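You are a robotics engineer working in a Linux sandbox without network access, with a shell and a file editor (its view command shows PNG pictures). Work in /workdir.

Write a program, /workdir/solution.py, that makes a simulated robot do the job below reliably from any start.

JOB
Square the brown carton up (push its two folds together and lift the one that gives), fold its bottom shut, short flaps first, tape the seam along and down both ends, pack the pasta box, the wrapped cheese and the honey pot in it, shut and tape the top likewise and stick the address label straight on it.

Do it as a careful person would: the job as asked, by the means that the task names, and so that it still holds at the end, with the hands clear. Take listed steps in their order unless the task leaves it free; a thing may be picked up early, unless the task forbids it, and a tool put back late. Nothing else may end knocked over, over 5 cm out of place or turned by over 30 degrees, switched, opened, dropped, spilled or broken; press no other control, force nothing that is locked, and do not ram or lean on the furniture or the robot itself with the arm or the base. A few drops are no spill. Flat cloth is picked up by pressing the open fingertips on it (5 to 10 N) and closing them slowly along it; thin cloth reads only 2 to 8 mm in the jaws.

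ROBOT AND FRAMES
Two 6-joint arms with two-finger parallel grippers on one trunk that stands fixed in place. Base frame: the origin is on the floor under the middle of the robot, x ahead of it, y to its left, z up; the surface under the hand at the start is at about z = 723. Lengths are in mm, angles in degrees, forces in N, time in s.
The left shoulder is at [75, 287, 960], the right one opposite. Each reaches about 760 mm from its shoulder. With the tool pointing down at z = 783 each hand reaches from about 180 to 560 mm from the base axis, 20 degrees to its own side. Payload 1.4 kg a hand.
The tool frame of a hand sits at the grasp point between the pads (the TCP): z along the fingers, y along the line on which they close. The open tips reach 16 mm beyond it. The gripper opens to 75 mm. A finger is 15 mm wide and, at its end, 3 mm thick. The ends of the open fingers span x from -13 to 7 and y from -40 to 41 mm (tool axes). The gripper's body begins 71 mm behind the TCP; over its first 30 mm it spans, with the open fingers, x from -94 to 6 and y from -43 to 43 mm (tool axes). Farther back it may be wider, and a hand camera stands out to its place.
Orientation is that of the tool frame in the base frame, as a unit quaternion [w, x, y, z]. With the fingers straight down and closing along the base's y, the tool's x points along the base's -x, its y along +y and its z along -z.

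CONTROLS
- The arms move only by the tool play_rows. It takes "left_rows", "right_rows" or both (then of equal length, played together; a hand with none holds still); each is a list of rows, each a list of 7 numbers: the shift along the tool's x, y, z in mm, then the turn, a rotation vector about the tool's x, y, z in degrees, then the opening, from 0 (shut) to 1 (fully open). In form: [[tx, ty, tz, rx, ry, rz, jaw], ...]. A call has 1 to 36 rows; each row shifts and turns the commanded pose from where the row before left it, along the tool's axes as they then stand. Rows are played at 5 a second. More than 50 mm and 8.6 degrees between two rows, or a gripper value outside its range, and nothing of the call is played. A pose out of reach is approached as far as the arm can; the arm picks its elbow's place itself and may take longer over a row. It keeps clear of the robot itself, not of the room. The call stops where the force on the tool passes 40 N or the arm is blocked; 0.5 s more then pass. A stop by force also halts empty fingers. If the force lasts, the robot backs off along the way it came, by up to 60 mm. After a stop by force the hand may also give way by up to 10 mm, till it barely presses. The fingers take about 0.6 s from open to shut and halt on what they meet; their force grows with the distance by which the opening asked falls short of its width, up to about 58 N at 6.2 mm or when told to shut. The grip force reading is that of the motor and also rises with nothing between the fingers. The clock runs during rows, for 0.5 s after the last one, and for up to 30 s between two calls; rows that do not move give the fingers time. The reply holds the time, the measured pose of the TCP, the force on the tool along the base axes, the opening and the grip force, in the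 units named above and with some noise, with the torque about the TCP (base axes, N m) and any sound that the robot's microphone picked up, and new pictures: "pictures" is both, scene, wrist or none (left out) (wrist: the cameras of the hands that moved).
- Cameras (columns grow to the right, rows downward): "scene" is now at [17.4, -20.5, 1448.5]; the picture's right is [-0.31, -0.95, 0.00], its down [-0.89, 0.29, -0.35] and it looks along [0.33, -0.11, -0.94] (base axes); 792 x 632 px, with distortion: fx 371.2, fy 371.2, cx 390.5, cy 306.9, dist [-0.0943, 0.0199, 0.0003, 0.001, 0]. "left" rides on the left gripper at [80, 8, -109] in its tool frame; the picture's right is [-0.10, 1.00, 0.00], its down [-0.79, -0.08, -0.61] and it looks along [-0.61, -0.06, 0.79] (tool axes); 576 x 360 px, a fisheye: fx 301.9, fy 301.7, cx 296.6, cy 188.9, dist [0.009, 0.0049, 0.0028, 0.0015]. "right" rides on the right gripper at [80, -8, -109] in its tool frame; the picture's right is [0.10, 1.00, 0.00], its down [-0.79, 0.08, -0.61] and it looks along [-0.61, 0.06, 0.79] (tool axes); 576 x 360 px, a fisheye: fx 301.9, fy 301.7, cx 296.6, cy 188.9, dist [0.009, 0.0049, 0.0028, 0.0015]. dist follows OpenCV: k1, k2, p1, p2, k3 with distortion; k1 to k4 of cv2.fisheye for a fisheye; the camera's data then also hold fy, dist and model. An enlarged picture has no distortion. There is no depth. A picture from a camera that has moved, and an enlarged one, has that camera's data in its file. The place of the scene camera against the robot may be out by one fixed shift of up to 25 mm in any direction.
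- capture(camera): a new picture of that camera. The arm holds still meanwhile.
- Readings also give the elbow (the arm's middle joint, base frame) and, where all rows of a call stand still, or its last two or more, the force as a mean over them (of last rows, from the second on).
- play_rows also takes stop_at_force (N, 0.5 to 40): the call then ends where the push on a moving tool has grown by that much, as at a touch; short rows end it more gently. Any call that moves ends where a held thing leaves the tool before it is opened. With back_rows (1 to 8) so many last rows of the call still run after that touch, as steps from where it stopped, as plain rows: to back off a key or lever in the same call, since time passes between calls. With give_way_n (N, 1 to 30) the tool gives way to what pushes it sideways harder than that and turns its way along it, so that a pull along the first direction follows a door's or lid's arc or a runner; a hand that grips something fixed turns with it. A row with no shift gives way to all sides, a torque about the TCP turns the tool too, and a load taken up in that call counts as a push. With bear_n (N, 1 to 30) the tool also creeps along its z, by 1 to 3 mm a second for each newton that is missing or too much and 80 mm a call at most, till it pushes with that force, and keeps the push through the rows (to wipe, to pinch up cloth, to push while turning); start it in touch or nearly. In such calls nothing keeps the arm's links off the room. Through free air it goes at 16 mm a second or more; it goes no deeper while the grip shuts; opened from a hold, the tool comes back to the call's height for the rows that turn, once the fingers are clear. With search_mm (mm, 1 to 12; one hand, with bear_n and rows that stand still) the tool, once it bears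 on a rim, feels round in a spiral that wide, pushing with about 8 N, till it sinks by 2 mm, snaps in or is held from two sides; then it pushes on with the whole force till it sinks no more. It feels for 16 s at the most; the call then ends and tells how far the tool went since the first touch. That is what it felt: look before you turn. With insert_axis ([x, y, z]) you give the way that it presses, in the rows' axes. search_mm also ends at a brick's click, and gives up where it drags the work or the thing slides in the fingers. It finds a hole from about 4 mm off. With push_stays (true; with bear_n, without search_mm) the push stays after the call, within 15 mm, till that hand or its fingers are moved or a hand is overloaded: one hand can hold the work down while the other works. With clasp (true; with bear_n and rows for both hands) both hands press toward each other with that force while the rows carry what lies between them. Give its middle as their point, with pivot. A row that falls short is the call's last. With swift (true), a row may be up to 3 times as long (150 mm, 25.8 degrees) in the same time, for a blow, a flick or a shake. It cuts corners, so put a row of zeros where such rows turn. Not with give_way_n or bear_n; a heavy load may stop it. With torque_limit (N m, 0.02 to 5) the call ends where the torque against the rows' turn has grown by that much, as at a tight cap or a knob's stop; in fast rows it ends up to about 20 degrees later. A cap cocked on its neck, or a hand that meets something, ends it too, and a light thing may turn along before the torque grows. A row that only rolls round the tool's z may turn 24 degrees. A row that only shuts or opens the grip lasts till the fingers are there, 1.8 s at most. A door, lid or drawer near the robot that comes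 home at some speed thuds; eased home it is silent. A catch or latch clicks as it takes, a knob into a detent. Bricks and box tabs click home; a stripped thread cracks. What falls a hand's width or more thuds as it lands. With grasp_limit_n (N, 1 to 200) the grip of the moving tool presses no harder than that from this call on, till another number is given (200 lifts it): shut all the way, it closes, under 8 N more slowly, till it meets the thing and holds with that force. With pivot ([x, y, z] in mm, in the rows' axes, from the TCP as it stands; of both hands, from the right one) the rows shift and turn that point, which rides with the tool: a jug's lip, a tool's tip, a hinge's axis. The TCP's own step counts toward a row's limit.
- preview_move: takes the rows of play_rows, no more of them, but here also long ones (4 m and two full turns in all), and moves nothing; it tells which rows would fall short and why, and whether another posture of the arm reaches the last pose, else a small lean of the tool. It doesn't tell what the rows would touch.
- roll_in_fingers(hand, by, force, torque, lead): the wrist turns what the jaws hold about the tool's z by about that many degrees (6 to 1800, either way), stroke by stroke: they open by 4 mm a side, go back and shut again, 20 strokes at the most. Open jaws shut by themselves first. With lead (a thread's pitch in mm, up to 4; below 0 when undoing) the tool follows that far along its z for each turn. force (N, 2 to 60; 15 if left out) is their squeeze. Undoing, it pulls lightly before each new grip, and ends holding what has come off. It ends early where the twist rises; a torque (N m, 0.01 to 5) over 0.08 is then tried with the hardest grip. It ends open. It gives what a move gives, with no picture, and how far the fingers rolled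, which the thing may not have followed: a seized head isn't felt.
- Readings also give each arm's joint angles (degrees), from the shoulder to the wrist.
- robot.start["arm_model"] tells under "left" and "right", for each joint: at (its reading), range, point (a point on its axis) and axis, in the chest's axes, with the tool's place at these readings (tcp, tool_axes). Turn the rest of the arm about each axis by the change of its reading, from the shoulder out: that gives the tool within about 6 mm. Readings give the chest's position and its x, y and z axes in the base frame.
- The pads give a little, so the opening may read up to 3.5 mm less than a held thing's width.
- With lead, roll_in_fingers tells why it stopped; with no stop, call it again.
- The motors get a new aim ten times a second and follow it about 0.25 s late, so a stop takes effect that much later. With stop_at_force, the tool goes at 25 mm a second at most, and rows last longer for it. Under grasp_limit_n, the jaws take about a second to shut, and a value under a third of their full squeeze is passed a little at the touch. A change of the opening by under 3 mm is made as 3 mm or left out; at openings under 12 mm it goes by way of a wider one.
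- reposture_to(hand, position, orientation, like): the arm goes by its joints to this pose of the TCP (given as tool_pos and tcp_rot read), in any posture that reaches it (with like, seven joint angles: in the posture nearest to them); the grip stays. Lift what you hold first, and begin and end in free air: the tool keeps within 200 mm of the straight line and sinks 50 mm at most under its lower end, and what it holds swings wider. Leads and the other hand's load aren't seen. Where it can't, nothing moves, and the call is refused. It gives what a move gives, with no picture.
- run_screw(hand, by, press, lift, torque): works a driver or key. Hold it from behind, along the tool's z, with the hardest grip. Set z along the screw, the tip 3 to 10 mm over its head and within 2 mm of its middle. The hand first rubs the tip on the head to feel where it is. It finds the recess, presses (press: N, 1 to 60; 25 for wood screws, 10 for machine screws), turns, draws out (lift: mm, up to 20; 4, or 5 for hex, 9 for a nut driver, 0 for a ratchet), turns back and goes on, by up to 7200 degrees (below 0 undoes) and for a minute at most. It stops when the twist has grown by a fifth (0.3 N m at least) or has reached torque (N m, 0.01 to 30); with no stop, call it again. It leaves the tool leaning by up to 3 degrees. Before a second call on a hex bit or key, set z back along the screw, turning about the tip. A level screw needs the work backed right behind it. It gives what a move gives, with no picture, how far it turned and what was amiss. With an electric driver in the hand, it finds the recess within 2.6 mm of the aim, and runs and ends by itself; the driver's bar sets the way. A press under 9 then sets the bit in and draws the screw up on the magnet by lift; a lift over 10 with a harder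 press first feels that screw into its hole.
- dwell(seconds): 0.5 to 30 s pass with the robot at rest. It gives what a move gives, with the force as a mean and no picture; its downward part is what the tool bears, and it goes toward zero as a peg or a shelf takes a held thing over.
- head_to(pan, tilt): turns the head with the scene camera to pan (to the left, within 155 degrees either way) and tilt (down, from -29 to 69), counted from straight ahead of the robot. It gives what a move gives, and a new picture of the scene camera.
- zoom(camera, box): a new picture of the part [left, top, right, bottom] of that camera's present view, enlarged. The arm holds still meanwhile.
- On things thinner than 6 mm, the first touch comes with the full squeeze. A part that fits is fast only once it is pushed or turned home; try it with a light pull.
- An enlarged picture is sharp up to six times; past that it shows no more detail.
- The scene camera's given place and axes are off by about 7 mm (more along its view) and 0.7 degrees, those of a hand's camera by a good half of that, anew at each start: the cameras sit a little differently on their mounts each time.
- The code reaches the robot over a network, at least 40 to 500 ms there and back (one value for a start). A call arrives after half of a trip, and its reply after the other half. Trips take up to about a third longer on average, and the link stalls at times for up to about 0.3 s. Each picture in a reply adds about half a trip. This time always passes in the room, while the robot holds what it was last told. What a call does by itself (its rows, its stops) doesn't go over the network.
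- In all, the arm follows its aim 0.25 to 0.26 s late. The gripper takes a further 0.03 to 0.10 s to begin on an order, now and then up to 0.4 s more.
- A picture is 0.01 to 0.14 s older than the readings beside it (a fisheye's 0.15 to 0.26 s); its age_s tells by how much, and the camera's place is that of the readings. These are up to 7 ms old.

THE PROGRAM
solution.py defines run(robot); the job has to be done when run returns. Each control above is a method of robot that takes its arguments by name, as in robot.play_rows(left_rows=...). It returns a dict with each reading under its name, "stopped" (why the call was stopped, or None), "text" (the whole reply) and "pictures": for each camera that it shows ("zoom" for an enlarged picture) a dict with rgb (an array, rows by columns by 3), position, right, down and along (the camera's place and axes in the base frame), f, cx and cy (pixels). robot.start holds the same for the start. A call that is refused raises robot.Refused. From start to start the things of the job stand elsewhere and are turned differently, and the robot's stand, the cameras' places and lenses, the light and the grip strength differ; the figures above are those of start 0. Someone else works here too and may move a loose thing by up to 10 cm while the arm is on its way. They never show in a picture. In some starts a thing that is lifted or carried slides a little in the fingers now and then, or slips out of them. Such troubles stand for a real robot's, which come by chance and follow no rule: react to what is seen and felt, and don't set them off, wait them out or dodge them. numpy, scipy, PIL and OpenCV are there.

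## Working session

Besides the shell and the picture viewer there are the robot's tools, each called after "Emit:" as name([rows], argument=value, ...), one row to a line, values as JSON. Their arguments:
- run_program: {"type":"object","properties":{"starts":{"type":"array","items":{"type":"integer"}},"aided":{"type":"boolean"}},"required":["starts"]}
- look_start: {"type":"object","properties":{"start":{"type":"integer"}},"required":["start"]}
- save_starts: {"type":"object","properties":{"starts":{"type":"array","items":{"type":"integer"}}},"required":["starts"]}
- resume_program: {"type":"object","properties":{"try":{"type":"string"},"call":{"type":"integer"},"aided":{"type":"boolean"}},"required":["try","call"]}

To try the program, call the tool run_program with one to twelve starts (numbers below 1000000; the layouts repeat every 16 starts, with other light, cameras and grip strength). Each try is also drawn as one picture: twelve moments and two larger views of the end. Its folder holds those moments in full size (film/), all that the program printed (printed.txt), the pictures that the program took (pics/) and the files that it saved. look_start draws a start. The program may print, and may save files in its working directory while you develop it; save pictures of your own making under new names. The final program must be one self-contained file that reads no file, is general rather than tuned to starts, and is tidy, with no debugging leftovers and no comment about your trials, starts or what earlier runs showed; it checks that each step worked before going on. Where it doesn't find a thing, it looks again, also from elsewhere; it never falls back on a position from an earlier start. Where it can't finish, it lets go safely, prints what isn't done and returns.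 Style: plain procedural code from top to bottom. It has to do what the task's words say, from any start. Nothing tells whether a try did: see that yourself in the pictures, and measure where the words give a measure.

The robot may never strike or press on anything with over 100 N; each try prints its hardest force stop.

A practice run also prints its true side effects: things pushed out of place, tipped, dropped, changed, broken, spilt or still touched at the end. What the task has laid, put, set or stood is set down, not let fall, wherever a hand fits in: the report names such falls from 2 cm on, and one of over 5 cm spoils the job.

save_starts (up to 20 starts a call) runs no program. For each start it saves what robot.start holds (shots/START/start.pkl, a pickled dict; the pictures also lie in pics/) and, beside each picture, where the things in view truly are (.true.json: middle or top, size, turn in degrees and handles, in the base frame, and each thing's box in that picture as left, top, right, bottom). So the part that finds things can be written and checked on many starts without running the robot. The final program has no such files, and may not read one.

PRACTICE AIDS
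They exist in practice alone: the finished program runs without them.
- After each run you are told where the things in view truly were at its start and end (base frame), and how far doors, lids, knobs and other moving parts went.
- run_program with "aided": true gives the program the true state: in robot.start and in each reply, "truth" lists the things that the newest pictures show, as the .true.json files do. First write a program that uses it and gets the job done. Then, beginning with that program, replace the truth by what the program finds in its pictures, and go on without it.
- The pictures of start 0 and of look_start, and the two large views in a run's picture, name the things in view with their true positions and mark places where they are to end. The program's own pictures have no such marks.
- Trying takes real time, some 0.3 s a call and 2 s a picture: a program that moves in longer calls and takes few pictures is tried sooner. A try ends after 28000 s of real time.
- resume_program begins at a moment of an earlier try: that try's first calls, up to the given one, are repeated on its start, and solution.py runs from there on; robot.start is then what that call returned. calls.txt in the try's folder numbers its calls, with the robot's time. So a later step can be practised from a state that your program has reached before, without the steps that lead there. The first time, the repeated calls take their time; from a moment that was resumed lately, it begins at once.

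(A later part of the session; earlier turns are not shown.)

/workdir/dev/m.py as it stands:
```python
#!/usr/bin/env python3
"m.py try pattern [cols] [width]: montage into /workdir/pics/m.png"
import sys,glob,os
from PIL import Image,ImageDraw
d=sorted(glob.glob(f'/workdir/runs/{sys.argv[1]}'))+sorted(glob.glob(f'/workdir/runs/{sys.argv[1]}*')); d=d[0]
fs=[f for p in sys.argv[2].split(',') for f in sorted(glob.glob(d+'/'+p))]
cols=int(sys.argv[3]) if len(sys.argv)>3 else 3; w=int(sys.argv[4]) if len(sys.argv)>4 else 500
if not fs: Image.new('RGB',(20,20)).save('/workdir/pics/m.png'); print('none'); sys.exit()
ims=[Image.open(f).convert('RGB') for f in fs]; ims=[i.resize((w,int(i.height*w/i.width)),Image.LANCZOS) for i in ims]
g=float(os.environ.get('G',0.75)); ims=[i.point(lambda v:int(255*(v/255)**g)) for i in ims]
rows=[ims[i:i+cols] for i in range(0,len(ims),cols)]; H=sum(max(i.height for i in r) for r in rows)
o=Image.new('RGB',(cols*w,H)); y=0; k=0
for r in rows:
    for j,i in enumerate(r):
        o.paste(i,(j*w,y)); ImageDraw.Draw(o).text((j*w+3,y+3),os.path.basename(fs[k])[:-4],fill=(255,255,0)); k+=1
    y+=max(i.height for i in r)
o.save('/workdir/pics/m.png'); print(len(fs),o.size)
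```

```bash
cd /workdir; sed -n 1,215p src/c_seeing.py
```

```text
# ---------------------------------------------------------------- pictures

def picture_from(data, hand=None):
    """A picture with its camera set where it truly is, its slopes, and the parts of the robot in its way."""
    eye, axes = vec(*data["position"]), np.column_stack([data["right"], data["down"], data["along"]])
    light = np.log(cv2.GaussianBlur(data["rgb"].astype(np.float32), (0, 0), 1.1) + 12)
    channels = np.dstack([light.mean(2), 2.5 * (light[..., 0] - light[..., 1]), 2 * (light[..., 1] - light[..., 2])])
    balls = {h: body_balls(h, read_joints(h), read_gap(h), loaded=False) for h in SIDE}
    picture = {"light": light, "slopes": [cv2.Sobel(channels, cv2.CV_32F, 1 - k, k, scale=1 / 8) for k in (0, 1)],
               "size": vec(*light.shape[1::-1]), "focal": vec(data["f"], data.get("fy", data["f"])),
               "centre": vec(data["cx"], data["cy"]), "dist": data.get("dist"), "fisheye": data.get("model") == "fisheye"}
    if hand is None:
        picture.update(eye=WORLD["scene"][0] @ eye + WORLD["scene"][1], axes=WORLD["scene"][0] @ axes)
    else:
        place, tool = read_pose(hand)
        picture.update(hand=hand, joints=read_joints(hand), mount=(tool.T @ (eye - place), tool.T @ axes))
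        picture["eye"], picture["axes"] = hand_camera(picture, ARM[hand]["errors"])
        balls[hand] = balls[hand][3:]
    return {**picture, "robot": np.vstack(list(balls.values()))}


def hand_camera(picture, errors):
    """Place and axes of a hand's camera; the last six errors are those of its mount."""
    place, tool = true_pose(picture["hand"], picture["joints"], errors)
    return place + tool @ (picture["mount"][0] + errors[11:14]), tool @ turn(errors[14:17]) @ picture["mount"][1]


def project(picture, points):
    seen = (points - picture["eye"]) @ picture["axes"]
    flat, k = seen[..., :2], picture["dist"]
    if picture["fisheye"]:
        radius = norm(flat)[..., None] + 1e-9
        angle = np.arctan2(radius, seen[..., 2:])
        flat = flat / radius * angle * np.polyval([*k[::-1], 1], angle ** 2)
    else:
        flat = flat / np.maximum(seen[..., 2:], 1)
        if k is not None and len(k):
            flat = flat * np.polyval([k[1], k[0], 1], (flat ** 2).sum(-1, keepdims=True))
    return picture["centre"] + picture["focal"] * flat


def scene_picture(place, half):
    """An enlarged picture from the scene camera that reaches `half` mm to either side of a place."""
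    whole = WORLD["view"]
    reach = np.minimum(half * whole["focal"][0] / ((place - whole["eye"]) @ whole["axes"][:, 2]), whole["size"] / 2 - 1)
    middle = np.clip(project(whole, place), reach, whole["size"] - reach)
    box = [int(v) for v in (*(middle - reach), *(middle + reach))]
    return picture_from(call("zoom", camera="scene", box=box)["pictures"]["zoom"])


def hand_picture(hand):
    return picture_from(call("capture", camera=hand)["pictures"][hand], hand)


def in_view(picture, points, solids):
    """Which points are in the picture, and behind neither the solids nor the robot."""
    pixels, rays = project(picture, points), points - picture["eye"]
    seen = (pixels > 3).all(1) & (pixels < picture["size"] - 4).all(1) & (rays @ picture["axes"][:, 2] > 10)
    for middle, axes, half in solids:
        start, step, half = (picture["eye"] - middle) @ axes, rays @ axes + 1e-9, np.maximum(half - 0.8, 0.05)
        a, b = (-half - start) / step, (half - start) / step
        enter, leave = np.minimum(a, b).max(1), np.maximum(a, b).min(1)
        seen &= (enter >= leave) | (enter > 1 - 2 / norm(rays)) | (leave < 0)
    to_balls, length = picture["robot"][:, :3] - picture["eye"], norm(rays)[:, None]
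    along = rays / length @ to_balls.T
    nearest = np.clip(along, 0, length)
    return seen & ((to_balls ** 2).sum(1) - 2 * nearest * along + nearest ** 2 > (picture["robot"][:, 3] + 3) ** 2).all(1)


def normals_in(picture, points, tangents):
    """The pixels of edge points, and the edges' normals there."""
    pixels = project(picture, points)
    run = project(picture, points + tangents) - pixels
    return pixels, run[:, ::-1] * (1, -1) / (norm(run)[:, None] + 1e-9)


def clearness(slope):
    slope = np.maximum(slope, 0)
    return slope ** 2 / (slope ** 2 + 0.02 ** 2)


def edge_peaks(picture, pixels, normals, reach, count):
    """Offsets (px) and clearness of the clearest edges along the normals through the pixels."""
    steps, tangents = np.arange(-reach - 1, reach + 2), normals[:, ::-1] * (-1, 1)
    spots = pixels[:, None] + normals[:, None] * steps[:, None]
    gx, gy = (np.mean([cv2.remap(slope, (spots + side * tangents[:, None]).astype(np.float32), None, cv2.INTER_LINEAR)
                       for side in (-3, 0, 3)], 0) for slope in picture["slopes"])
    across, along = (norm(gx * d[:, 0, None, None] + gy * d[:, 1, None, None]) for d in (normals, tangents))
    before, here, after = across[:, :-2], across[:, 1:-1], across[:, 2:]
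    height = np.where((here > before) & (here >= after), here - 1.5 * along[:, 1:-1], 0)
    offset = np.clip(steps[1:-1] + 0.5 * (before - after) / np.minimum(before - 2 * here + after, -1e-9), -reach, reach)
    best = np.argsort(-height, 1)[:, :count]
    return np.take_along_axis(offset, best, 1), clearness(np.take_along_axis(height, best, 1))


def fit(picture, model, guess, spread, tries=150):
    """Finds the values, within about `spread` of the guess, that lay a model's edges on those in the picture.

    model(values) gives edge points, their tangents and the solids that may hide them. The result holds
    the values, their covariance, the count of points in view and the share of these that met an edge.
    """
    dice, eye = np.random.default_rng(0), np.eye(len(guess))
    found = np.zeros(len(guess))
    for stage, (widest, starts) in enumerate(((70, tries), (25, tries // 2), (6, 8), (4, 8))):
        values = guess + found * spread
        points, tangents, solids = model(values)
        seen = in_view(picture, points, solids)
        if seen.sum() < 8:
            return {"values": values, "covariance": np.diag(spread ** 2), "count": 0, "share": 0.0}
        pixels, normals = normals_in(picture, points[seen], tangents[seen])
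        gain = np.column_stack([((project(picture, model(values + 0.01 * spread * e)[0][seen]) - pixels) * normals).sum(1)
                                for e in eye]) / 0.01
        reach = int(np.clip(2.2 * np.percentile(norm(gain), 75), 4, widest))
        offsets, clear = edge_peaks(picture, pixels, normals, reach, 7 if stage < 2 else 3)
        squares = (gain[:, :, None] * gain[:, None, :]).reshape(len(gain), -1)
        trials = dice.normal(size=(starts, len(guess)))
        trials *= (1, dice.random(trials.shape) < 0.3, 0.05, 0.03)[stage]
        trials[0] = 0
        for blur in ((7, 7, 5, 5, 3.5, 3.5, 2.5, 2.5, 1.8, 1.8), (4, 3, 2.5, 2.5, 1.8, 1.8), (2.5, 1.8, 1.3, 1.3, 1.3))[min(stage, 2)]:
            weights = clear * np.exp(-0.5 * ((offsets - (trials @ gain.T)[..., None]) / blur) ** 2)
            targets, weights = offsets[np.arange(len(gain)), weights.argmax(2)], weights.max(2)
            best = (weights.sum(1) - ((trials + found) ** 2).sum(1)).argmax()
            firmness = (weights @ squares).reshape(-1, *eye.shape) / blur ** 2 + 2 * eye
            trials = np.linalg.solve(firmness, ((weights * targets) @ gain / blur ** 2 - 2 * found)[..., None])[..., 0]
        found = found + trials[best]
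    return {"values": guess + found * spread, "covariance": np.linalg.inv(firmness[best]) * np.outer(spread, spread),
            "count": int(seen.sum()), "share": float(weights[best].mean())}


def edge_maps(picture, slack):
    """For eight directions, how clear an edge runs that way within `slack` pixels of each pixel."""
    gx, gy = picture["slopes"]
    xx, xy, yy = (cv2.blur((a * b).sum(2), (3, 3)) for a, b in ((gx, gx), (gx, gy), (gy, gy)))
    maps = []
    for angle in np.arange(8) * 22.5:
        across = np.maximum(xx * cos(angle) ** 2 + xy * sin(2 * angle) + yy * sin(angle) ** 2, 0)
        clear = clearness(np.sqrt(across) - 2.5 * np.sqrt(np.maximum(xx + yy - across, 0))).astype(np.float32)
        maps.append(cv2.GaussianBlur(cv2.dilate(clear, np.ones((slack + 1,) * 2)), (0, 0), 0.4 * slack + 0.3))
    return np.array(maps)


def direction_of(normals):
    return np.round(heading(normals.T) / 22.5).astype(int) % 8


def pixel_values(picture, layers, layer, points):
    """The values of the given layers at the points' pixels; NaN outside the picture."""
    pixels = project(picture, points) + 0.5
    inside = ((pixels > 0) & (pixels < picture["size"])).all(-1)
    pixels = (pixels * inside[..., None]).astype(int)
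    return np.where(inside, layers[layer, pixels[..., 1], pixels[..., 0]], np.nan)


def mean_seen(values, unseen):
    return np.nan_to_num(values, nan=unseen).mean(-1)


def colour_contrast(picture, colour, inside, outside):
    """How far, from 0 to 1, the points inside have more of a colour than those outside."""
    layer = (picture["light"] @ colour)[None]
    more = pixel_values(picture, layer, 0, inside) - pixel_values(picture, layer, 0, outside)
    return mean_seen(np.clip(more, -0.5, 1), 0)


def redness(picture, points):
    return pixel_values(picture, (picture["light"] @ (X - Y))[None], 0, points)


def search(picture, model, middle, reach, yaws, step, paint=None, count=4):
    """The places and turns, within `reach` of the middle, at which a model suits the picture best.

    model(x, y, yaw) gives edges as for fit, and paint(x, y, yaw) what colour_contrast takes.
    """
    xs, ys = (np.arange(-(r // step), r // step + 1) * step for r in np.broadcast_to(reach, 2))
    shifts = np.array([(x, y, 0) for x in xs for y in ys], float)[:, None]
    maps = edge_maps(picture, int(step * picture["focal"][0] / norm(vec(*middle[:2], MAT_Z) - picture["eye"])) + 1)
    scores = []
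    for yaw in yaws:
        points, tangents, solids = model(*middle[:2], yaw)
        seen = in_view({**picture, "robot": picture["robot"][:0], "centre": picture["centre"] + 5e3,
                        "size": picture["size"] + 1e4}, points, solids)
        points, tangents = points[seen], tangents[seen]
        direction = direction_of(normals_in(picture, points, tangents)[1])
        scores.append(mean_seen(pixel_values(picture, maps, direction, points + shifts), 0.1))
        if paint:
            colour, inside, outside = paint(*middle[:2], yaw)
            scores[-1] += 0.4 * colour_contrast(picture, colour, inside + shifts, outside + shifts)
    scores, spots = np.array(scores), []
    for _ in range(count):
        k, i = np.unravel_index(scores.argmax(), scores.shape)
        spots.append(vec(*(middle[:2] + shifts[i, 0, :2]), yaws[k]))
        scores[np.ix_(np.abs(np.array(yaws) - yaws[k]) < 12, norm(shifts[:, 0] - shifts[i, 0]) < 3.5 * step)] = -9
    return spots


# ---------------------------------------------------------------- shapes

def lines(ends, spacing=9):
    """Points and tangents spread along lines."""
    points, tangents = [], []
    for a, b in np.array(ends, float):
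        count = max(1, round(norm(b - a) / spacing))
        points += [a + (b - a) * (k + 0.5) / count for k in range(count)]
        tangents += [unit(b - a)] * count
    return np.array(points), np.array(tangents)


def rectangle(a, b, z, x=0):
    corners = [(x - a, -b, z), (x + a, -b, z), (x + a, b, z), (x - a, b, z)]
    return list(zip(corners, corners[1:] + corners[:1]))


def circle(x, y, z, radius, count=24):
    corners = [(x + radius * cos(a), y + radius * sin(a), z) for a in np.arange(count) * 360 / count]
    return list(zip(corners, corners[1:] + corners[:1]))
```

```bash
cd /workdir; sed -n 215,330p src/c_seeing.py; ls runs/142_start500014/pics | grep png | sed 's/.png//' | tr '\n' ' ' | cut -c600-900; python3 dev/m.py 142_start500014 'film/08_687s.png,pics/29*_zoom.png,pics/30[0-9]_zoom.png,pics/32*_zoom.png,pics/34*_zoom.png,film/09_859s.png' 4 390
```

```text
    return list(zip(corners, corners[1:] + corners[:1]))


def post(x, y, low, high, radius):
    """Solids that together come close to an upright cylinder."""
    return [(vec(x, y, (low + high) / 2), turn(Z * a), vec(0.96 * radius, 0.28 * radius, (high - low) / 2)) for a in range(0, 180, 30)]


def cuboid(a, b, height):
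    return rectangle(a, b, 0) + rectangle(a, b, height) + [((x, y, 0), (x, y, height)) for x in (-a, a) for y in (-b, b)]


def shape(edges, solids, colour, inside, outside, spacing=9, barrels=()):
    """A thing's looks. The points inside have more of the colour than those outside; a barrel is two ends and a radius."""
    return {"edges": lines(edges, spacing), "solids": solids, "colour": vec(*colour),
            "inside": np.array(inside, float), "outside": np.array(outside, float), "barrels": barrels}


def tumbled(looks, place, axes, inside, outside):
    """The looks of a thing that rests on another side."""
    return {"edges": (place + looks["edges"][0] @ axes.T, looks["edges"][1] @ axes.T), "colour": looks["colour"],
            "solids": [(place + axes @ middle, axes @ own, half) for middle, own, half in looks["solids"]],
            "barrels": [(place + axes @ a, place + axes @ b, radius) for a, b, radius in looks["barrels"]],
            "inside": np.array(inside, float), "outside": np.array(outside, float)}


def ring(a, b, z, x=0, y=0):
    """Twelve points round a rectangle."""
    return [(x + a * i, y + b * j, z) for i in (-1, -0.33, 0.33, 1) for j in (-1, -0.33, 0.33, 1) if max(abs(i), abs(j)) == 1]


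def flat_carton_edges():
    edges = [((-50, -202, 10), (50, -202, 10)), ((-50, 202, 5), (50, 202, 5))]
    for s in (-1, 1):
        edges += [((s * 133.3, -197, 13), (s * 133.3, 37, 13)), ((s * 129.3, 44, 12), (s * 129.3, 198, 7.5)),
                  ((s * 53, -198, 13), (s * 130, -198, 13)), ((s * 50, 199, 7), (s * 126, 199, 7)),
                  ((s * 55, 37, 13), (s * 130, 37, 13)), ((s * 52, 43, 12), (s * 126, 43, 12))]
    return edges


ROLL, ROLLER, ROLLER_RADIUS = vec(129, 27, 29), vec(235, -34, 29), 12.0
SHAPES = {
    "mat": shape(rectangle(175, 225, 0), [], (-4, 4, 0), ring(165, 215, 0), ring(185, 235, 0), 10),
    "flat carton": shape(flat_carton_edges(), [block((-137, -208, -2), (137, 208, 5))], (4, -4, 0),
                         ring(120, 190, 12), ring(145, 215, 0), 10),
    "pasta box": shape(cuboid(55, 26, 60), [block((-55, -26, 0), (55, 26, 60))], (-1.3, 0, 1.3),
                       ring(44, 17, 60), ring(85, 65, 30), 6),
    "wrapped cheese": shape(rectangle(33, 18, 40) + rectangle(48.5, 23.5, 38.5), [block((-47, -22, 0), (47, 22, 38))],
                            (1.7, -1.7, 0), ring(24, 13, 40), ring(42, 21.5, 40), 6),
    "honey pot": shape(circle(0, 0, 63, 25) + circle(0, 0, 52, 25) + circle(0, 0, 4, 26) + circle(0, 0, 0, 21), post(0, 0, 2, 63, 25),
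                       (1, 1, -2), ring(13, 13, 63)[::2] + ring(13, 13, 25)[::2], ring(55, 55, 30), 6, [(4 * Z, 48 * Z, 26)]),
    "tape gun": shape(circle(*ROLL[:2], 56, 37.5) + circle(*ROLL[:2], 56, 54) + circle(*ROLL[:2], 59, 14.5, 10)
                      + circle(*ROLLER[:2], 56, ROLLER_RADIUS, 10)
                      + [((-58, y, z), (60, y, z)) for y, z in ((-10, 43), (9.3, 15))],
                      [block((-61, -9, 16), (65, 9, 42)), block((200, -44, 3), (246, -5, 54))] + post(*ROLL[:2], 0, 55, 54),
                      (2.5, -2.5, 0), ring(19, 19, 55, *ROLL[:2])[::2] + ring(50, 4, 44)[::2],
                      ring(50, 50, 55, *ROLL[:2])[::2] + ring(70, 45, 29)[::2]),
    "label": shape(rectangle(57, 38, 75) + rectangle(59, 60, 74, 26)[:3],
                   [block((-33, -60, 0), (85, 60, 73)), block((-57, -38, 72), (-30, 38, 74))],
                   (0.4, 0.4, 0.4), ring(36, 34, 75, 17), ring(45, 50, 75, 27), 7),
    "stuck label": shape(rectangle(57, 38, 0), [], (0, 0, 1.8), ring(52, 34, 0), ring(66, 43, 0), 6),
}
SHAPES["tipped pasta box"] = tumbled(SHAPES["pasta box"], vec(0, 30, 26), turn(X * 90), ring(44, 21, 52), ring(85, 69, 26))
SHAPES["tipped cheese"] = shape(cuboid(48.5, 19, 48), [block((-48, -18, 0), (48, 18, 47))], (0, 0, 1.2),
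                                ring(40, 12, 50), ring(78, 58, 25), 6)
SHAPES["overturned cheese"] = shape(cuboid(48.5, 24, 38), [block((-48, -23, 0), (48, 23, 37))], (0, 0, 1.2),
                                    ring(40, 17, 40), ring(78, 58, 20), 6)
SHAPES["lying pot"] = tumbled(SHAPES["honey pot"], vec(-31.5, 0, 26), turn(Y * 90), ring(22, 14, 26), ring(62, 50, 26))


def placed(name, place, axes, eye=None):
    """The edge points, tangents and solids of a thing at a pose; given an eye, also the flanks of its barrels."""
    points, tangents = SHAPES[name]["edges"]
    for a, b, radius in SHAPES[name]["barrels"] if eye is not None else ():
        aside = radius * unit(np.cross(b - a, (eye - place) @ axes - a))
        flanks = lines([(a + aside, b + aside), (a - aside, b - aside)], 6)
        points, tangents = np.vstack([points, flanks[0]]), np.vstack([tangents, flanks[1]])
    solids = [(place + axes @ middle, axes @ own, half) for middle, own, half in SHAPES[name]["solids"]]
    return place + points @ axes.T, tangents @ axes.T, solids


def painted(name, place, axes):
    return SHAPES[name]["colour"], *(place + SHAPES[name][part] @ axes.T for part in ("inside", "outside"))


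def likeness(thing):
    """How well a thing was found; its colour counts only as far as its edges back it."""
    edges = thing["share"] * min(1, thing["count"] / 30)
    return edges + min(0.5 * thing["colour"], edges)


def locate(picture, name, middle, reach, yaws, step=5, floor=TABLE_Z, behind=()):
    """Looks for a thing that stands near the middle; gives its place, its turn and how well it fits.

    A hand's camera is close enough for its error in height to show, so the height gets some slack there.
    """
    def pose(x, y, yaw, rise=0):
        return vec(x, y, floor + rise), turn(Z * yaw)

    def edges(*values):
        return placed(name, *pose(*values), picture["eye"])

    def model(values):
        points, tangents, solids = edges(*values)
        return points, tangents, solids + list(behind)

    found, spread = [], vec(step, step, 4 if len(yaws) > 1 else 0.5, 2 if "hand" in picture else 0.01)
    for spot in search(picture, edges, middle, reach, yaws, step, lambda *values: painted(name, *pose(*values))):
        result = fit(picture, model, vec(*spot, 0), spread, 40)
        place, axes = pose(*result["values"][:3])
        found.append({"shape": name, "place": place, "axes": axes, "yaw": result["values"][2], "solids": placed(name, place, axes)[2],
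                      "share": result["share"], "count": result["count"],
                      "colour": float(colour_contrast(picture, *painted(name, *pose(*result["values"]))))})
    return max(found, key=likeness)
oom 193_zoom 197_zoom 212_zoom 214_zoom 227_zoom 230_zoom 242_zoom 243_zoom 244_zoom 246_right 251_right 253_right 255_zoom 259_zoom 264_right 296_zoom 297_zoom 298_zoom 299_zoom 301_right 305_right 307_right 310_zoom 313_right 333_zoom 334_zoom 335_zoom 336_zoom 338_right 343_right 346_right 348_zoo
7 (1560, 622)
```

View /workdir/pics/m.png

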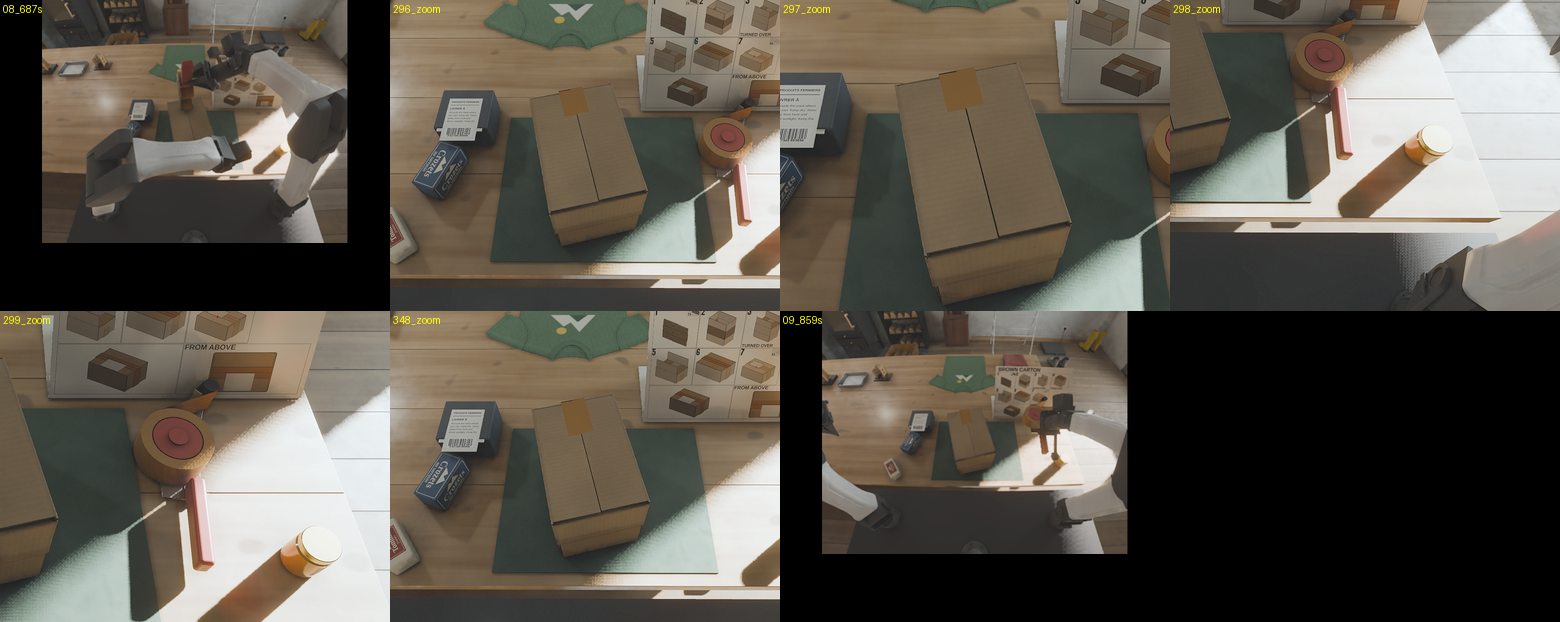

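```bash
cd /workdir; python3 dev/m.py 142_start500014 'pics/083_zoom.png,pics/242_zoom.png,pics/243_zoom.png,pics/255_zoom.png,pics/259_zoom.png,film/08_687s.png' 3 520; awk '$1>=205 && $1<=251' runs/142_start500014/calls.txt | tr '\n' ';'; awk '$1>=264 && $1<=300' runs/142_start500014/calls.txt | tr '\n' ';'; cat dev/off.py
```

```text
6 (1560, 828)
205 599.6 s capture;206 602.9 s play_rows;207 604.7 s play_rows;208 606.9 s play_rows;209 607.4 s capture;210 612.6 s play_rows;211 613.2 s capture;212 617.3 s play_rows;213 617.8 s zoom;214 627.2 s play_rows;215 629.0 s play_rows;216 633.8 s play_rows;217 634.4 s zoom;218 643.3 s play_rows;219 645.5 s play_rows;220 648.5 s play_rows;221 649.0 s capture;222 652.9 s play_rows;223 655.9 s play_rows;224 657.7 s play_rows;225 659.6 s play_rows;226 661.5 s play_rows;227 663.6 s play_rows;228 667.8 s play_rows;229 670.2 s play_rows;230 672.3 s play_rows;231 674.3 s play_rows;232 677.0 s play_rows;233 686.9 s play_rows;234 689.1 s play_rows;235 691.1 s play_rows;236 694.1 s play_rows;237 704.3 s play_rows;238 708.7 s play_rows;239 712.1 s play_rows;240 714.0 s play_rows;241 715.6 s play_rows;242 718.2 s play_rows;243 719.9 s play_rows;244 722.7 s play_rows;245 724.7 s play_rows;246 726.0 s reposture_to;247 728.0 s play_rows;248 731.5 s play_rows;249 732.8 s reposture_to;250 736.4 s play_rows;251 736.9 s zoom;264 766.8 s zoom;265 777.0 s play_rows;266 780.8 s play_rows;267 781.3 s capture;268 783.8 s play_rows;269 785.6 s play_rows;270 787.5 s play_rows;271 789.3 s play_rows;272 791.1 s play_rows;273 794.6 s play_rows;274 798.2 s play_rows;275 802.9 s play_rows;276 804.9 s play_rows;277 813.5 s play_rows;278 815.3 s play_rows;279 818.5 s play_rows;280 820.3 s play_rows;281 822.1 s play_rows;282 823.8 s play_rows;283 825.8 s play_rows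;284 828.4 s play_rows;285 831.8 s play_rows;286 832.2 s zoom;287 835.4 s zoom;288 836.2 s zoom;289 838.1 s zoom;290 843.4 s play_rows;291 844.0 s capture;292 847.2 s play_rows;293 849.0 s play_rows;294 850.8 s play_rows;295 853.3 s play_rows;296 853.9 s capture;297 859.0 s play_rows;298 859.4 s capture;299 863.9 s play_rows;300 864.4 s zoom;"offline helper: load(run, mark) gives the module with that state"
import re,glob,pickle,types,numpy as np
np.set_printoptions(precision=1,suppress=True,linewidth=200)
def load(run,mark):
    src=''.join(open(f).read().rstrip('\n')+'\n\n\n' for f in sorted(glob.glob('/workdir/src/[a-y]_*.py')))
    S=types.ModuleType('S'); exec(re.sub(r'(?m)^ *#D .*\n','',src),S.__dict__)
    st=pickle.load(open(f'/workdir/runs/{run}/mark_{mark}.pkl','rb'))
    for h in S.SIDE: S.ARM[h].update(st['ARM'][h])
    S.WORLD.update(st['WORLD']); return S
import json,cv2
from scipy.spatial.transform import Rotation
def fake(S,**ways):
    r={}
    for h,w in ways.items():
        p,R=S.chain(h,S.joints_at(h,w))[:2]; r[h+'_tool_pos']=list(p); r[h+'_tcp_rot']=list(np.roll(Rotation.from_matrix(R).as_quat(),1)); r[h+'_finger_gap']=w['jaw'] or 0
    S.LINK['reading']=r
def pic(S,f,hand=None):
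    d=json.load(open(f[:-4]+'.json')); d['rgb']=cv2.imread(f)[:,:,::-1].copy(); return S.picture_from(d,hand),d['rgb'][:,:,::-1].copy()
def draw(S,im,p,c,col=(0,255,255)):
    e=S.carton_edges(c,S.bent_creases(c))
    for u,v in S.project(p,e[0][S.in_view(p,e[0],e[2])]): cv2.circle(im,(int(u*8),int(v*8)),10,col,-1,cv2.LINE_AA,3)
```

View /workdir/pics/m.png

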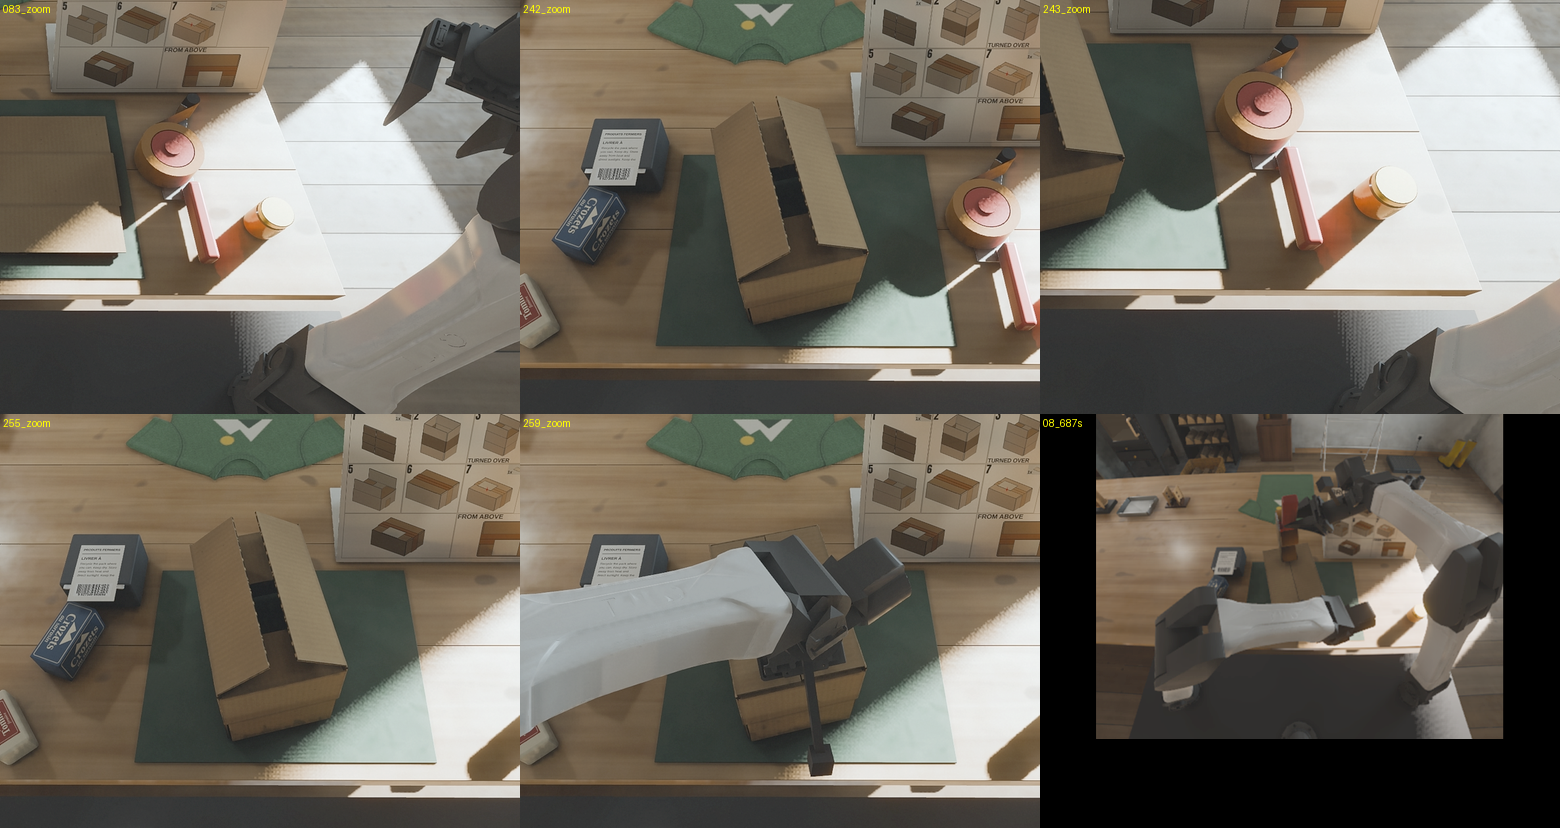

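```bash
cd /workdir; cat src/h_turn.py src/i_flaps.py; ls runs/138*/mark* | head -20
```

```text
# ---------------------------------------------------------------- turning the carton

PINCH = vec(3, 0, 16)


def flap_grip(hand, carton, flap, offset, slant):
    """A pinch on a flap, in the carton's own frame. The fingers come slanting from the hand's side, their roots clear of its edge."""
    middle, own, half = boards(carton)[flap]
    out, along, _ = own.T
    inward = along * np.sign(-SIDE[hand] * along[1])
    axes = frame(inward * sin(slant) - out * cos(slant), np.cross(out, inward))
    place = middle + out * (half[0] - np.clip(86 * cos(slant) - 13, 19, 28)) + inward * offset
    return carton["axes"].T @ (place - carton["middle"]), carton["axes"].T @ axes


def gripping(carton, grip, up=0, jaw=0):
    return way(carton["middle"] + carton["axes"] @ grip[0] + Z * up, carton["axes"] @ grip[1], jaw, PINCH)


def drawn_back(point, distance, up=0, **changes):
    return shifted(point, Z * up - point["axes"][:, 2] * distance, **changes)


def has_flap(hand):
    return 0.8 < read_gap(hand) < 9


def camera_room(hand, carton, point):
    """How far the hand's camera stays from the carton."""
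    camera = carried(hand_balls(hand, 0)[:3], point["place"] - point["axes"] @ point["at"], point["axes"])
    return gap_to_solids(camera, boards(carton).values())


def tumble_ways(carton, flap, place, yaw, hand, offset, slant, dip):
    """Way points for standing a lying carton on its far end: to reach its flap, to pinch it, to carry it and to leave it."""
    grip, middle = flap_grip(hand, carton, flap, offset, slant), carton["middle"]
    old_yaw = heading(boards(carton)[flap][1][:, 0]) + 180
    ahead, across = turn(Z * old_yaw)[:, :2].T
    edge = vec(*middle[:2], MAT_Z) + ahead * max(ahead @ (m - middle) + np.abs(ahead @ a) @ half for m, a, half in boards(carton).values())

    def tilted(angle):
        return moved(carton, edge + turn(across * angle) @ (middle - edge), turn(across * angle))

    dipped = gripping(tilted(dip), grip)["axes"]
    pinch = [{**gripping(tilted(dip * part), grip, jaw=jaw), "axes": dipped} for part, jaw in ((0, 50), (0.5, 20), (0.7, 0))]
    poses = [moved(carton, tilted(dip)["middle"] + (place - tilted(dip)["middle"]) * min(1, 1.3 * t),
                   turn(Z * wrapped(yaw - old_yaw) * t) @ turn(across * (dip + (90 - dip) * t))) for t in np.linspace(0, 1, 6)]
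    carry, end = [gripping(pose, grip, 30) for pose in poses], gripping(poses[-1], grip)
    leave = [{**end, "jaw": 30}, drawn_back(end, 25, 40, jaw=30), drawn_back(end, 60, 45, jaw=30)]
    return [drawn_back(pinch[0], 75), pinch[0]], pinch[1:], carry + [end], leave


def plan_tumble(carton, flap, place, yaw):
    """The hand and the way points that suit a tumble best; nothing if the flap is out of reach."""
    def worth(choice):
        ways = sum(tumble_ways(carton, flap, place, yaw, *choice), [])
        held = gripping(carton, flap_grip(choice[0], carton, flap, *choice[1:3]))
        return min(ease(choice[0], ways, surroundings()), camera_room(choice[0], carton, held))

    edge, leans = boards(carton)[flap][2][1] - 117, ((60, 15), (60, 25), (65, 15), (65, 25), (60, 35), (65, 35), (70, 25), (70, 35))
    choices = [(hand, offset - edge, slant, dip) for slant, dip in leans for offset in (-10, -35, -60) for hand in SIDE]
    choice, value = choose(choices, worth, 3.5)
    #D print('  tumble', choice, round(value))
    return (choice[0], *tumble_ways(carton, flap, place, yaw, *choice)) if value >= 0 else None


def tumble(hand, reach, pinch, carry, leave):
    """Takes the lying carton by the flap at its upper near edge and stands it on its far end."""
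    travel(hand, reach[0])
    check_place()
    settle(hand, within=2)
    move({hand: reach[1:]}, mm=12)
    move({hand: pinch}, mm=6, deg=3, grasp_limit_n=30, rest=0.6)
    #D tell('pinch', read_gap(hand), off(hand)); shot('pinch', where(hand), 130)
    if not has_flap(hand):
        move({hand: pinch[::-1] + reach[::-1]}, mm=8)
        raise Trouble("the carton's flap is not caught")
    move({hand: carry[:-1]}, mm=15, deg=4, rest=0.6)
    settle(hand, within=3)
    #D tell('carried', read_gap(hand), off(hand))
    move({hand: carry[-1:]}, mm=5, rest=0.4)
    move({hand: leave[:1]}, rest=0.6)
    move({hand: leave[1:]}, mm=15)


def stand_on_far_end(place, yaw):
    """Stands the lying carton up, with its seam at the heading if that can be done in one go."""
    carton = WORLD["carton"]
    side = max(range(4), key=lambda side: wall(carton, side)[0][2])
    across = 90 * (side in (LEFT, RIGHT))
    yaw = yaw if abs(yaw - across) < 30 else across
    plan = plan_tumble(carton, (side, -1), place, yaw - across)
    if plan:
        tumble(*plan)
        look_at_carton(flipped(carton, place, yaw), shear=4, or_else=[carton], anyhow=True)
    elif across and abs(yaw_of(carton)) < 35:
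        lean_tube(carry_tube(take_tube(carton)), 96)
    else:
        raise Trouble("the carton's flap is out of reach")


def true_up():
    """Twists the standing carton square by its short flaps."""
    def holding(hand, pitch, shear, up, jaw):
        middle, own, half = boards(carton)[FAR if hand == "left" else NEAR, 1]
        return way(middle + own[:, 0] * (half[0] - 28) + Z * up, pointing(hand, pitch, yaw=yaw_of(carton) - 90 - shear), jaw, PINCH)

    def move_both(*steps, **options):
        move({hand: [holding(hand, pitch, *step) for step in steps] for hand in SIDE}, **options)

    beyond = 0
    for _ in range(4):
        carton = WORLD["carton"]
        shear = carton["shear"]
        if abs(shear) < 2.5 or carton["upper"].max() > 25:
            return
        pitch = choose((14, 20, 26, 32), lambda pitch: min(ease(hand, [holding(hand, pitch, shear, 55, 40)]) for hand in SIDE), 4)[0]
        for hand in SIDE:
            travel(hand, holding(hand, pitch, shear, 55, 40), rest=0)
        check_place()
        settle(*SIDE, within=2)
        move_both((shear, 0, 40), mm=12, rest=0.4)
        move_both((shear, 0, 0), grasp_limit_n=30, rest=0.8)
        if all(has_flap(hand) for hand in SIDE):
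            beyond -= 0.5 * shear
            move_both((shear, 7, 0), (beyond, 7, 0), mm=4, deg=2, rest=3)
            #D tell('twist', beyond, read_gap('left'), read_gap('right'), off('left'), off('right'))
            move_both((0, 7, 0), (0, 0, 0), mm=4, deg=2, rest=0.4)
            shear /= 2
        move({hand: [aim(hand, jaw=30)] for hand in SIDE}, rest=0.6)
        move({hand: [aim(hand, 55 * Z)] for hand in SIDE}, mm=14)
        look_at_carton({**carton, "shear": shear}, shear=4, flaps=(12, 12, 5, 5))


def swing_round(place, yaw):
    """Lifts the standing carton by a long flap and sets it down at a place, with its seam at a heading.

    If the right hand cannot reach its flap, the left one brings the carton there and makes only a part of the turn.
    """
    def stages(part):
        twist = part * (yaw - yaw_of(carton))
        return [moved(carton, carton["middle"] + (place - carton["middle"]) * t, turn(Z * twist * t)) for t in np.linspace(0, 1, 6)]

    def ways(hand, flap, part, offset, slant):
        grip, poses = flap_grip(hand, carton, (flap, 1), offset, slant), stages(part)
        first, last = gripping(carton, grip, jaw=40), gripping(poses[-1], grip, jaw=30)
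        return [drawn_back(first, 50, 35), first], [gripping(pose, grip, 20) for pose in poses], [last, drawn_back(last, 50, 45)]

    def worth(choice):
        return min(ease(choice[0], sum(ways(*choice), [])), 7 if choice[0] == "right" else 2)

    carton, holds = WORLD["carton"], (("right", RIGHT, 1.04), ("left", LEFT, 0.2), ("left", LEFT, 0))
    choice, value = choose([(*hold, offset, slant) for hold in holds for slant in (60, 50, 40) for offset in (-10, -35)], worth)
    #D print('  swing', choice, value)
    if value < -5:
        raise Trouble("the carton's flaps are out of reach")
    hand, (reach, carry, leave) = choice[0], ways(*choice)
    travel(hand, reach[0])
    check_place()
    settle(hand, within=2)
    move({hand: reach[1:]}, mm=14)
    move({hand: [aim(hand, jaw=0)]}, grasp_limit_n=30, rest=0.6)
    #D tell('pinch', read_gap(hand), off(hand))
    if has_flap(hand):
        move({hand: carry}, mm=15, deg=4, rest=0.6)
        settle(hand, within=2)
        move({hand: [{**leave[0], "jaw": 0}]}, mm=5, rest=0.4)
        WORLD["carton"] = stages(choice[2])[-1]
    move({hand: [aim(hand, jaw=30)]}, rest=0.6)
    move({hand: [drawn_back(aim(hand), 50, 45)]}, mm=15)
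    look_at_carton(or_else=[carton], anyhow=True)
# ---------------------------------------------------------------- folding flaps

def flap_way(carton, side, angle, radius, axes, newtons=0, along=0, sense=1):
    """The shut fingers on an upper flap that stands at an angle, at a radius from its crease.

    With a sense of 1 they push it shut, from outside; with -1 they push it open.
    """
    _, inward, direction, _ = wall(carton, side)
    out, face = Z * cos(angle) + inward * sin(angle), sense * (inward * cos(angle) - Z * sin(angle))
    corner = TIP + vec(8, 3, 0) * np.tanh(4 * face @ axes)
    return way(hinge(carton, side) + direction * along + out * radius - face * BOARD / 2, axes, 0, corner, face * newtons)


def note_flap(side, angle):
    upper = WORLD["carton"]["upper"].copy()
    upper[side] = angle
    WORLD["carton"] = {**WORLD["carton"], "upper": upper}


def reach_flaps(sides, finger):
    """Brings each hand behind its flap. finger(hand, side, angle) gives the way points."""
    starts = {hand: finger(hand, side, min(WORLD["carton"]["upper"][side] - 22, 20)) for hand, side in sides.items()}
    for hand, start in starts.items():
        travel(hand, shifted(start, 45 * Z + 20 * SIDE[hand] * Y, axes=turn(-12 * SIDE[hand] * X) @ start["axes"]), rest=0)
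    check_place()
    move({hand: [start] for hand, start in starts.items()}, rest=0.6)
    settle(*sides, within=2.5)


def angle_at_finger(hand, side):
    arm = where(hand, aim(hand)["at"]) - hinge(WORLD["carton"], side)
    return wrapped(heading((arm[2], arm @ wall(WORLD["carton"], side)[1])) - 90) + 90


def fold_flaps(sides, finger, last):
    """Folds flaps stage by stage, and no farther if one sticks; gives the angle that they have come to."""
    angles = np.arange(last, min(WORLD["carton"]["upper"][side] for side in sides.values()) - 20, -8)[::-1]
    for stage in np.array_split(angles, len(angles) // 4 + 1):
        move({hand: [finger(hand, side, angle) for angle in stage] for hand, side in sides.items()}, mm=12, rest=0.2)
        #D print('    fold', stage[-1], *[(off(hand), round(angle_at_finger(hand, side))) for hand, side in sides.items()])
        if min(angle_at_finger(hand, side) for hand, side in sides.items()) < stage[-1] - 24:
            break
    for side in sides.values():
        note_flap(side, stage[-1])
    #D tell('fold', sides, last)
    return stage[-1]


def leave_flaps(sides, finger):
    back = {hand: [shifted(finger(hand, side, angle), push=0 * Z) for angle in np.linspace(WORLD["carton"]["upper"][side], 40, 7)]
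            for hand, side in sides.items()}
    move({hand: points + [shifted(points[-1], 45 * Z + 25 * SIDE[hand] * Y)] for hand, points in back.items()}, mm=15)


def crease(sides, finger, last, seconds):
    """Folds flaps, one for each hand, and holds them till their creases have set."""
    reach_flaps(sides, finger)
    if fold_flaps(sides, finger, last) == last:
        wait(seconds)
    leave_flaps(sides, finger)


def fold_short_flaps():
    """Folds the short flaps far in, so that they spring back no farther than level."""
    def finger(hand, side, angle):
        axes = pointing(hand, 12, np.interp(angle, (10, 80, 115, 155), (5, 30, 30, 15)), -90, yaw_of(WORLD["carton"]) - 90)
        radius = np.interp(angle, (-20, 20, 70, 115, 150), (62, 58, 70, 61, 54))
        return flap_way(WORLD["carton"], side, angle, radius, axes, np.interp(angle, (-10, 40), (0, 4)))

    for _ in range(3):
        crease({"left": FAR, "right": NEAR}, finger, 160, 22)
        carton = look_at_carton({**WORLD["carton"], "upper": vec(90, 90, 0, 0)}, flaps=(35, 35, 5, 5))
        if carton["upper"][:2].min() > 82:
            return
    raise Trouble("the short flaps do not stay down")


def long_finger(hand, side, angle):
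    axes = pointing(hand, 16 - 6 * SIDE[hand], np.interp(angle, (10, 75), (35, 45)), -20, yaw_of(WORLD["carton"]))
    return flap_way(WORLD["carton"], side, angle, np.interp(angle, (-20, 60), (66, 62)), axes, np.interp(angle, (0, 60), (0, 4)))


def fold_long_flaps():
    for _ in range(3):
        crease({"left": LEFT, "right": RIGHT}, long_finger, 90, 18)
        carton = look_at_carton({**WORLD["carton"], "upper": AJAR}, flaps=(3, 3, 22, 22))
        if carton["upper"][2:].min() > 42:
            return
    raise Trouble("the long flaps do not fold")


def fold_bottom():
    if WORLD["carton"]["upper"][:2].min() < 82:
        stand_up()
        true_up()
        fold_short_flaps()
    if WORLD["carton"]["upper"][2:].max() < 25:
        set_upright(*taping_spot())
    fold_long_flaps()
runs/138_start17/mark_calibrate.pkl
runs/138_start17/mark_fold_bottom.pkl
runs/138_start17/mark_fold_top.pkl
runs/138_start17/mark_pack.pkl
runs/138_start17/mark_square_up.pkl
runs/138_start17/mark_stand_up.pkl
runs/138_start17/mark_survey.pkl
runs/138_start17/mark_tape_bottom.pkl
runs/138_start17/mark_turn_over.pkl
runs/138_start18/mark_calibrate.pkl
runs/138_start18/mark_fold_bottom.pkl
runs/138_start18/mark_fold_top.pkl
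runs/138_start18/mark_pack.pkl
runs/138_start18/mark_square_up.pkl
runs/138_start18/mark_stand_up.pkl
runs/138_start18/mark_survey.pkl
runs/138_start18/mark_tape_bottom.pkl
runs/138_start18/mark_turn_over.pkl
runs/138_start19/mark_calibrate.pkl
runs/138_start19/mark_fold_bottom.pkl
```

```bash
cd /workdir; sed -n 60,187p src/a_geometry.py
```

```text
    """The rotation matrix of a rotation vector."""
    return cv2.Rodrigues(np.radians(vector))[0]


def turn_of(matrix):
    """The rotation vector of a rotation matrix."""
    return np.degrees(Rotation.from_matrix(matrix).as_rotvec())


def frame(z, y):
    """Axes with the given z, and with y as near as it can be to the given one."""
    z = unit(z)
    y = unit(y - z * (z @ y))
    return np.column_stack([np.cross(y, z), y, z])


def pointing(hand, pitch=0, roll=0, spin=0, yaw=0):
    """Tool axes: from straight down, pitched ahead, rolled to the middle and spun about the fingers."""
    s = SIDE[hand]
    return turn(Z * yaw) @ turn(-X * s * roll) @ turn(-Y * pitch) @ frame(-Z, Y) @ turn(-Z * s * spin)


def block(low, high):
    """An upright solid between two corners. A solid is its middle, its axes and its half sizes."""
    low, high = vec(*low), vec(*high)
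    return (low + high) / 2, np.eye(3), (high - low) / 2


def gap_to_solids(balls, solids):
    middle, axes, half = (np.array(part) for part in zip(*solids))
    beyond = np.abs((balls[None, :, :3] - middle[:, None]) @ axes) - half[:, None]
    return (norm(np.maximum(beyond, 0)) + np.minimum(beyond.max(2), 0) - balls[:, 3]).min()


def gap_to_balls(a, b):
    return (norm(a[:, None, :3] - b[None, :, :3]) - a[:, None, 3] - b[None, :, 3]).min()


def carried(balls, place, axes):
    """Balls (x, y, z, radius) that are given in a frame of their own, set at its place."""
    return np.column_stack([place + balls[:, :3] @ axes.T, balls[:, 3]])


# ---------------------------------------------------------------- the arms

LOWEST = vec(-148, -88, 2, -88, 2, -118)
HIGHEST = vec(173, 118, 175, 88, 178, 118)
STIFFNESS = vec(300, 200, 210, 12.5, 12.9, 9.7)  # N m per radian
ROOT = {hand: vec(60, 300 * s, 960) for hand, s in SIDE.items()}
SHOULDER, UPPER_ARM, FOREARM, WRIST, BEND = 20.0, 264.0, 252.2, 74.0, 13.76
WRIST_TO_TCP = vec(44, 0, 166.6)
TCP, TIP = vec(0, 0, 0), vec(-1, 0, 16)
JAW_SPAN = 75.0
HEAD = block((-120, -110, 0), (110, 110, 1550))
OWN_BODY = [block((-200, -445, 0), (160, 445, 862))] + [block((0, y - 62, 0), (122, y + 62, 1010)) for y in (-300, 300)]


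def chain(hand, q):
    """For joint angles q: the TCP, the tool's axes, a point on each joint's axis, and these axes."""
    s = SIDE[hand]
    out = vec(cos(q[0]), -s * sin(q[0]), 0)
    across = vec(-out[1], out[0], 0)
    pitch = q[1] + q[2] + q[3]
    upper, fore, last, fifth = (sin(a) * out + cos(a) * Z for a in (q[1], q[1] + q[2] - BEND, pitch, pitch - 90))
    shoulder = ROOT[hand] + SHOULDER * out
    elbow = shoulder + UPPER_ARM * upper
    knuckle = elbow + FOREARM * fore
    wrist = knuckle + WRIST * last
    z = sin(q[4]) * last - s * cos(q[4]) * across
    side = sin(q[4]) * across + s * cos(q[4]) * last
    axes = np.column_stack([-fifth * cos(q[5]) - s * side * sin(q[5]), side * cos(q[5]) - s * fifth * sin(q[5]), z])
    points = np.array([ROOT[hand], shoulder, elbow, knuckle, wrist, wrist])
    return wrist + axes @ WRIST_TO_TCP, axes, points, np.array([-s * Z, across, across, across, s * fifth, -s * z])


def joints_for(hand, place, axes):
    """The joint angles, elbow up, for a pose of the TCP."""
    s = SIDE[hand]
    wrist = place - axes @ WRIST_TO_TCP - ROOT[hand]
    bearing = heading(wrist)
    out = vec(cos(bearing), sin(bearing), 0)
    z = axes[:, 2]
    pitch = wrapped(heading((z[2], z @ out)) - 135) + 135
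    fifth = sin(pitch) * Z - cos(pitch) * out
    ahead, up = norm(wrist[:2]) - SHOULDER - WRIST * sin(pitch), wrist[2] - WRIST * cos(pitch)
    stretch = (ahead ** 2 + up ** 2 - UPPER_ARM ** 2 - FOREARM ** 2) / (2 * UPPER_ARM * FOREARM)
    elbow = np.degrees(np.arccos(np.clip(stretch, -1, 1)))
    shoulder = heading((up, ahead)) - heading((UPPER_ARM + FOREARM * cos(elbow), FOREARM * sin(elbow)))
    swing = np.degrees(np.arcsin(np.clip(z[1] * out[0] - z[0] * out[1], -1, 1)))
    spin = heading((-fifth @ axes[:, 0], fifth @ axes[:, 1]))
    return vec(-s * bearing, shoulder, elbow + BEND, pitch - shoulder - elbow - BEND, 90 + s * swing, -s * spin)


def levers(hand, q, at):
    """How far the tool's point `at` goes for a radian of each joint."""
    place, axes, points, joint_axes = chain(hand, q)
    return np.cross(joint_axes, place + axes @ at - points)


def spare(hand, q):
    """About how many degrees are left to the joints' limits, to full stretch and to the robot's own body."""
    place, axes, points, _ = chain(hand, q)
    balls = np.vstack([carried(hand_balls(hand, 40), place, axes), np.column_stack([points[3:5], (45, 36)])])
    ahead = (points[4] - points[0]) @ unit(points[1] - points[0])
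    return min((q - LOWEST).min(), (HIGHEST - q).min(), q[2] - BEND - 12, q[1] + 45, ahead / 4 - 10, gap_to_solids(balls, OWN_BODY) / 2 - 2)


def hand_balls(hand, jaw):
    """Balls that fill the hand, in its own frame; the first three are its camera."""
    s = SIDE[hand]
    balls = [(85, 8 * s, -122, 22), (45, 4 * s, -128, 8), (10, 2 * s, -130, 8), (-44, 0, -135, 31), (-78, 0, -110, 18)]
    balls += [(x, y, -86, 20) for x in (-76, -44, -12) for y in (-25, 25)]
    balls += [(x, y, -77, 8) for x in (-88, -58, -28, 0) for y in (-37, 37)]
    finger = ((-1, 1, 10, 6), (-4, 3, -4, 8), (-4, 6, -22, 10), (-22, 6, -28, 10), (-6, 10, -44, 13),
              (-36, 10, -46, 13), (-6, 13, -62, 14), (-42, 13, -64, 14), (-80, 13, -66, 14))
    return np.array(balls + [(x, k * (jaw / 2 + y), z, r) for x, y, z, r in finger for k in (-1, 1)], float)


def arm_balls(hand, q):
    """Balls that fill the arm's links."""
    _, _, points, axes = chain(hand, q)
    _, shoulder, elbow, knuckle, wrist, _ = points
    fifth = SIDE[hand] * axes[4]
    bulge = elbow + 60 * turn(axes[1] * (q[1] + q[2] - 90)) @ Z
    balls = [(*p, 42) for p in np.linspace(shoulder, elbow, 6)[1:]] + [(*p, 36) for p in np.linspace(bulge, knuckle, 7)]
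    return np.array(balls + [(*knuckle, 45), (*(knuckle + wrist) / 2 + 35 * fifth, 38), (*wrist + 50 * fifth, 38), (*wrist, 36)])
```

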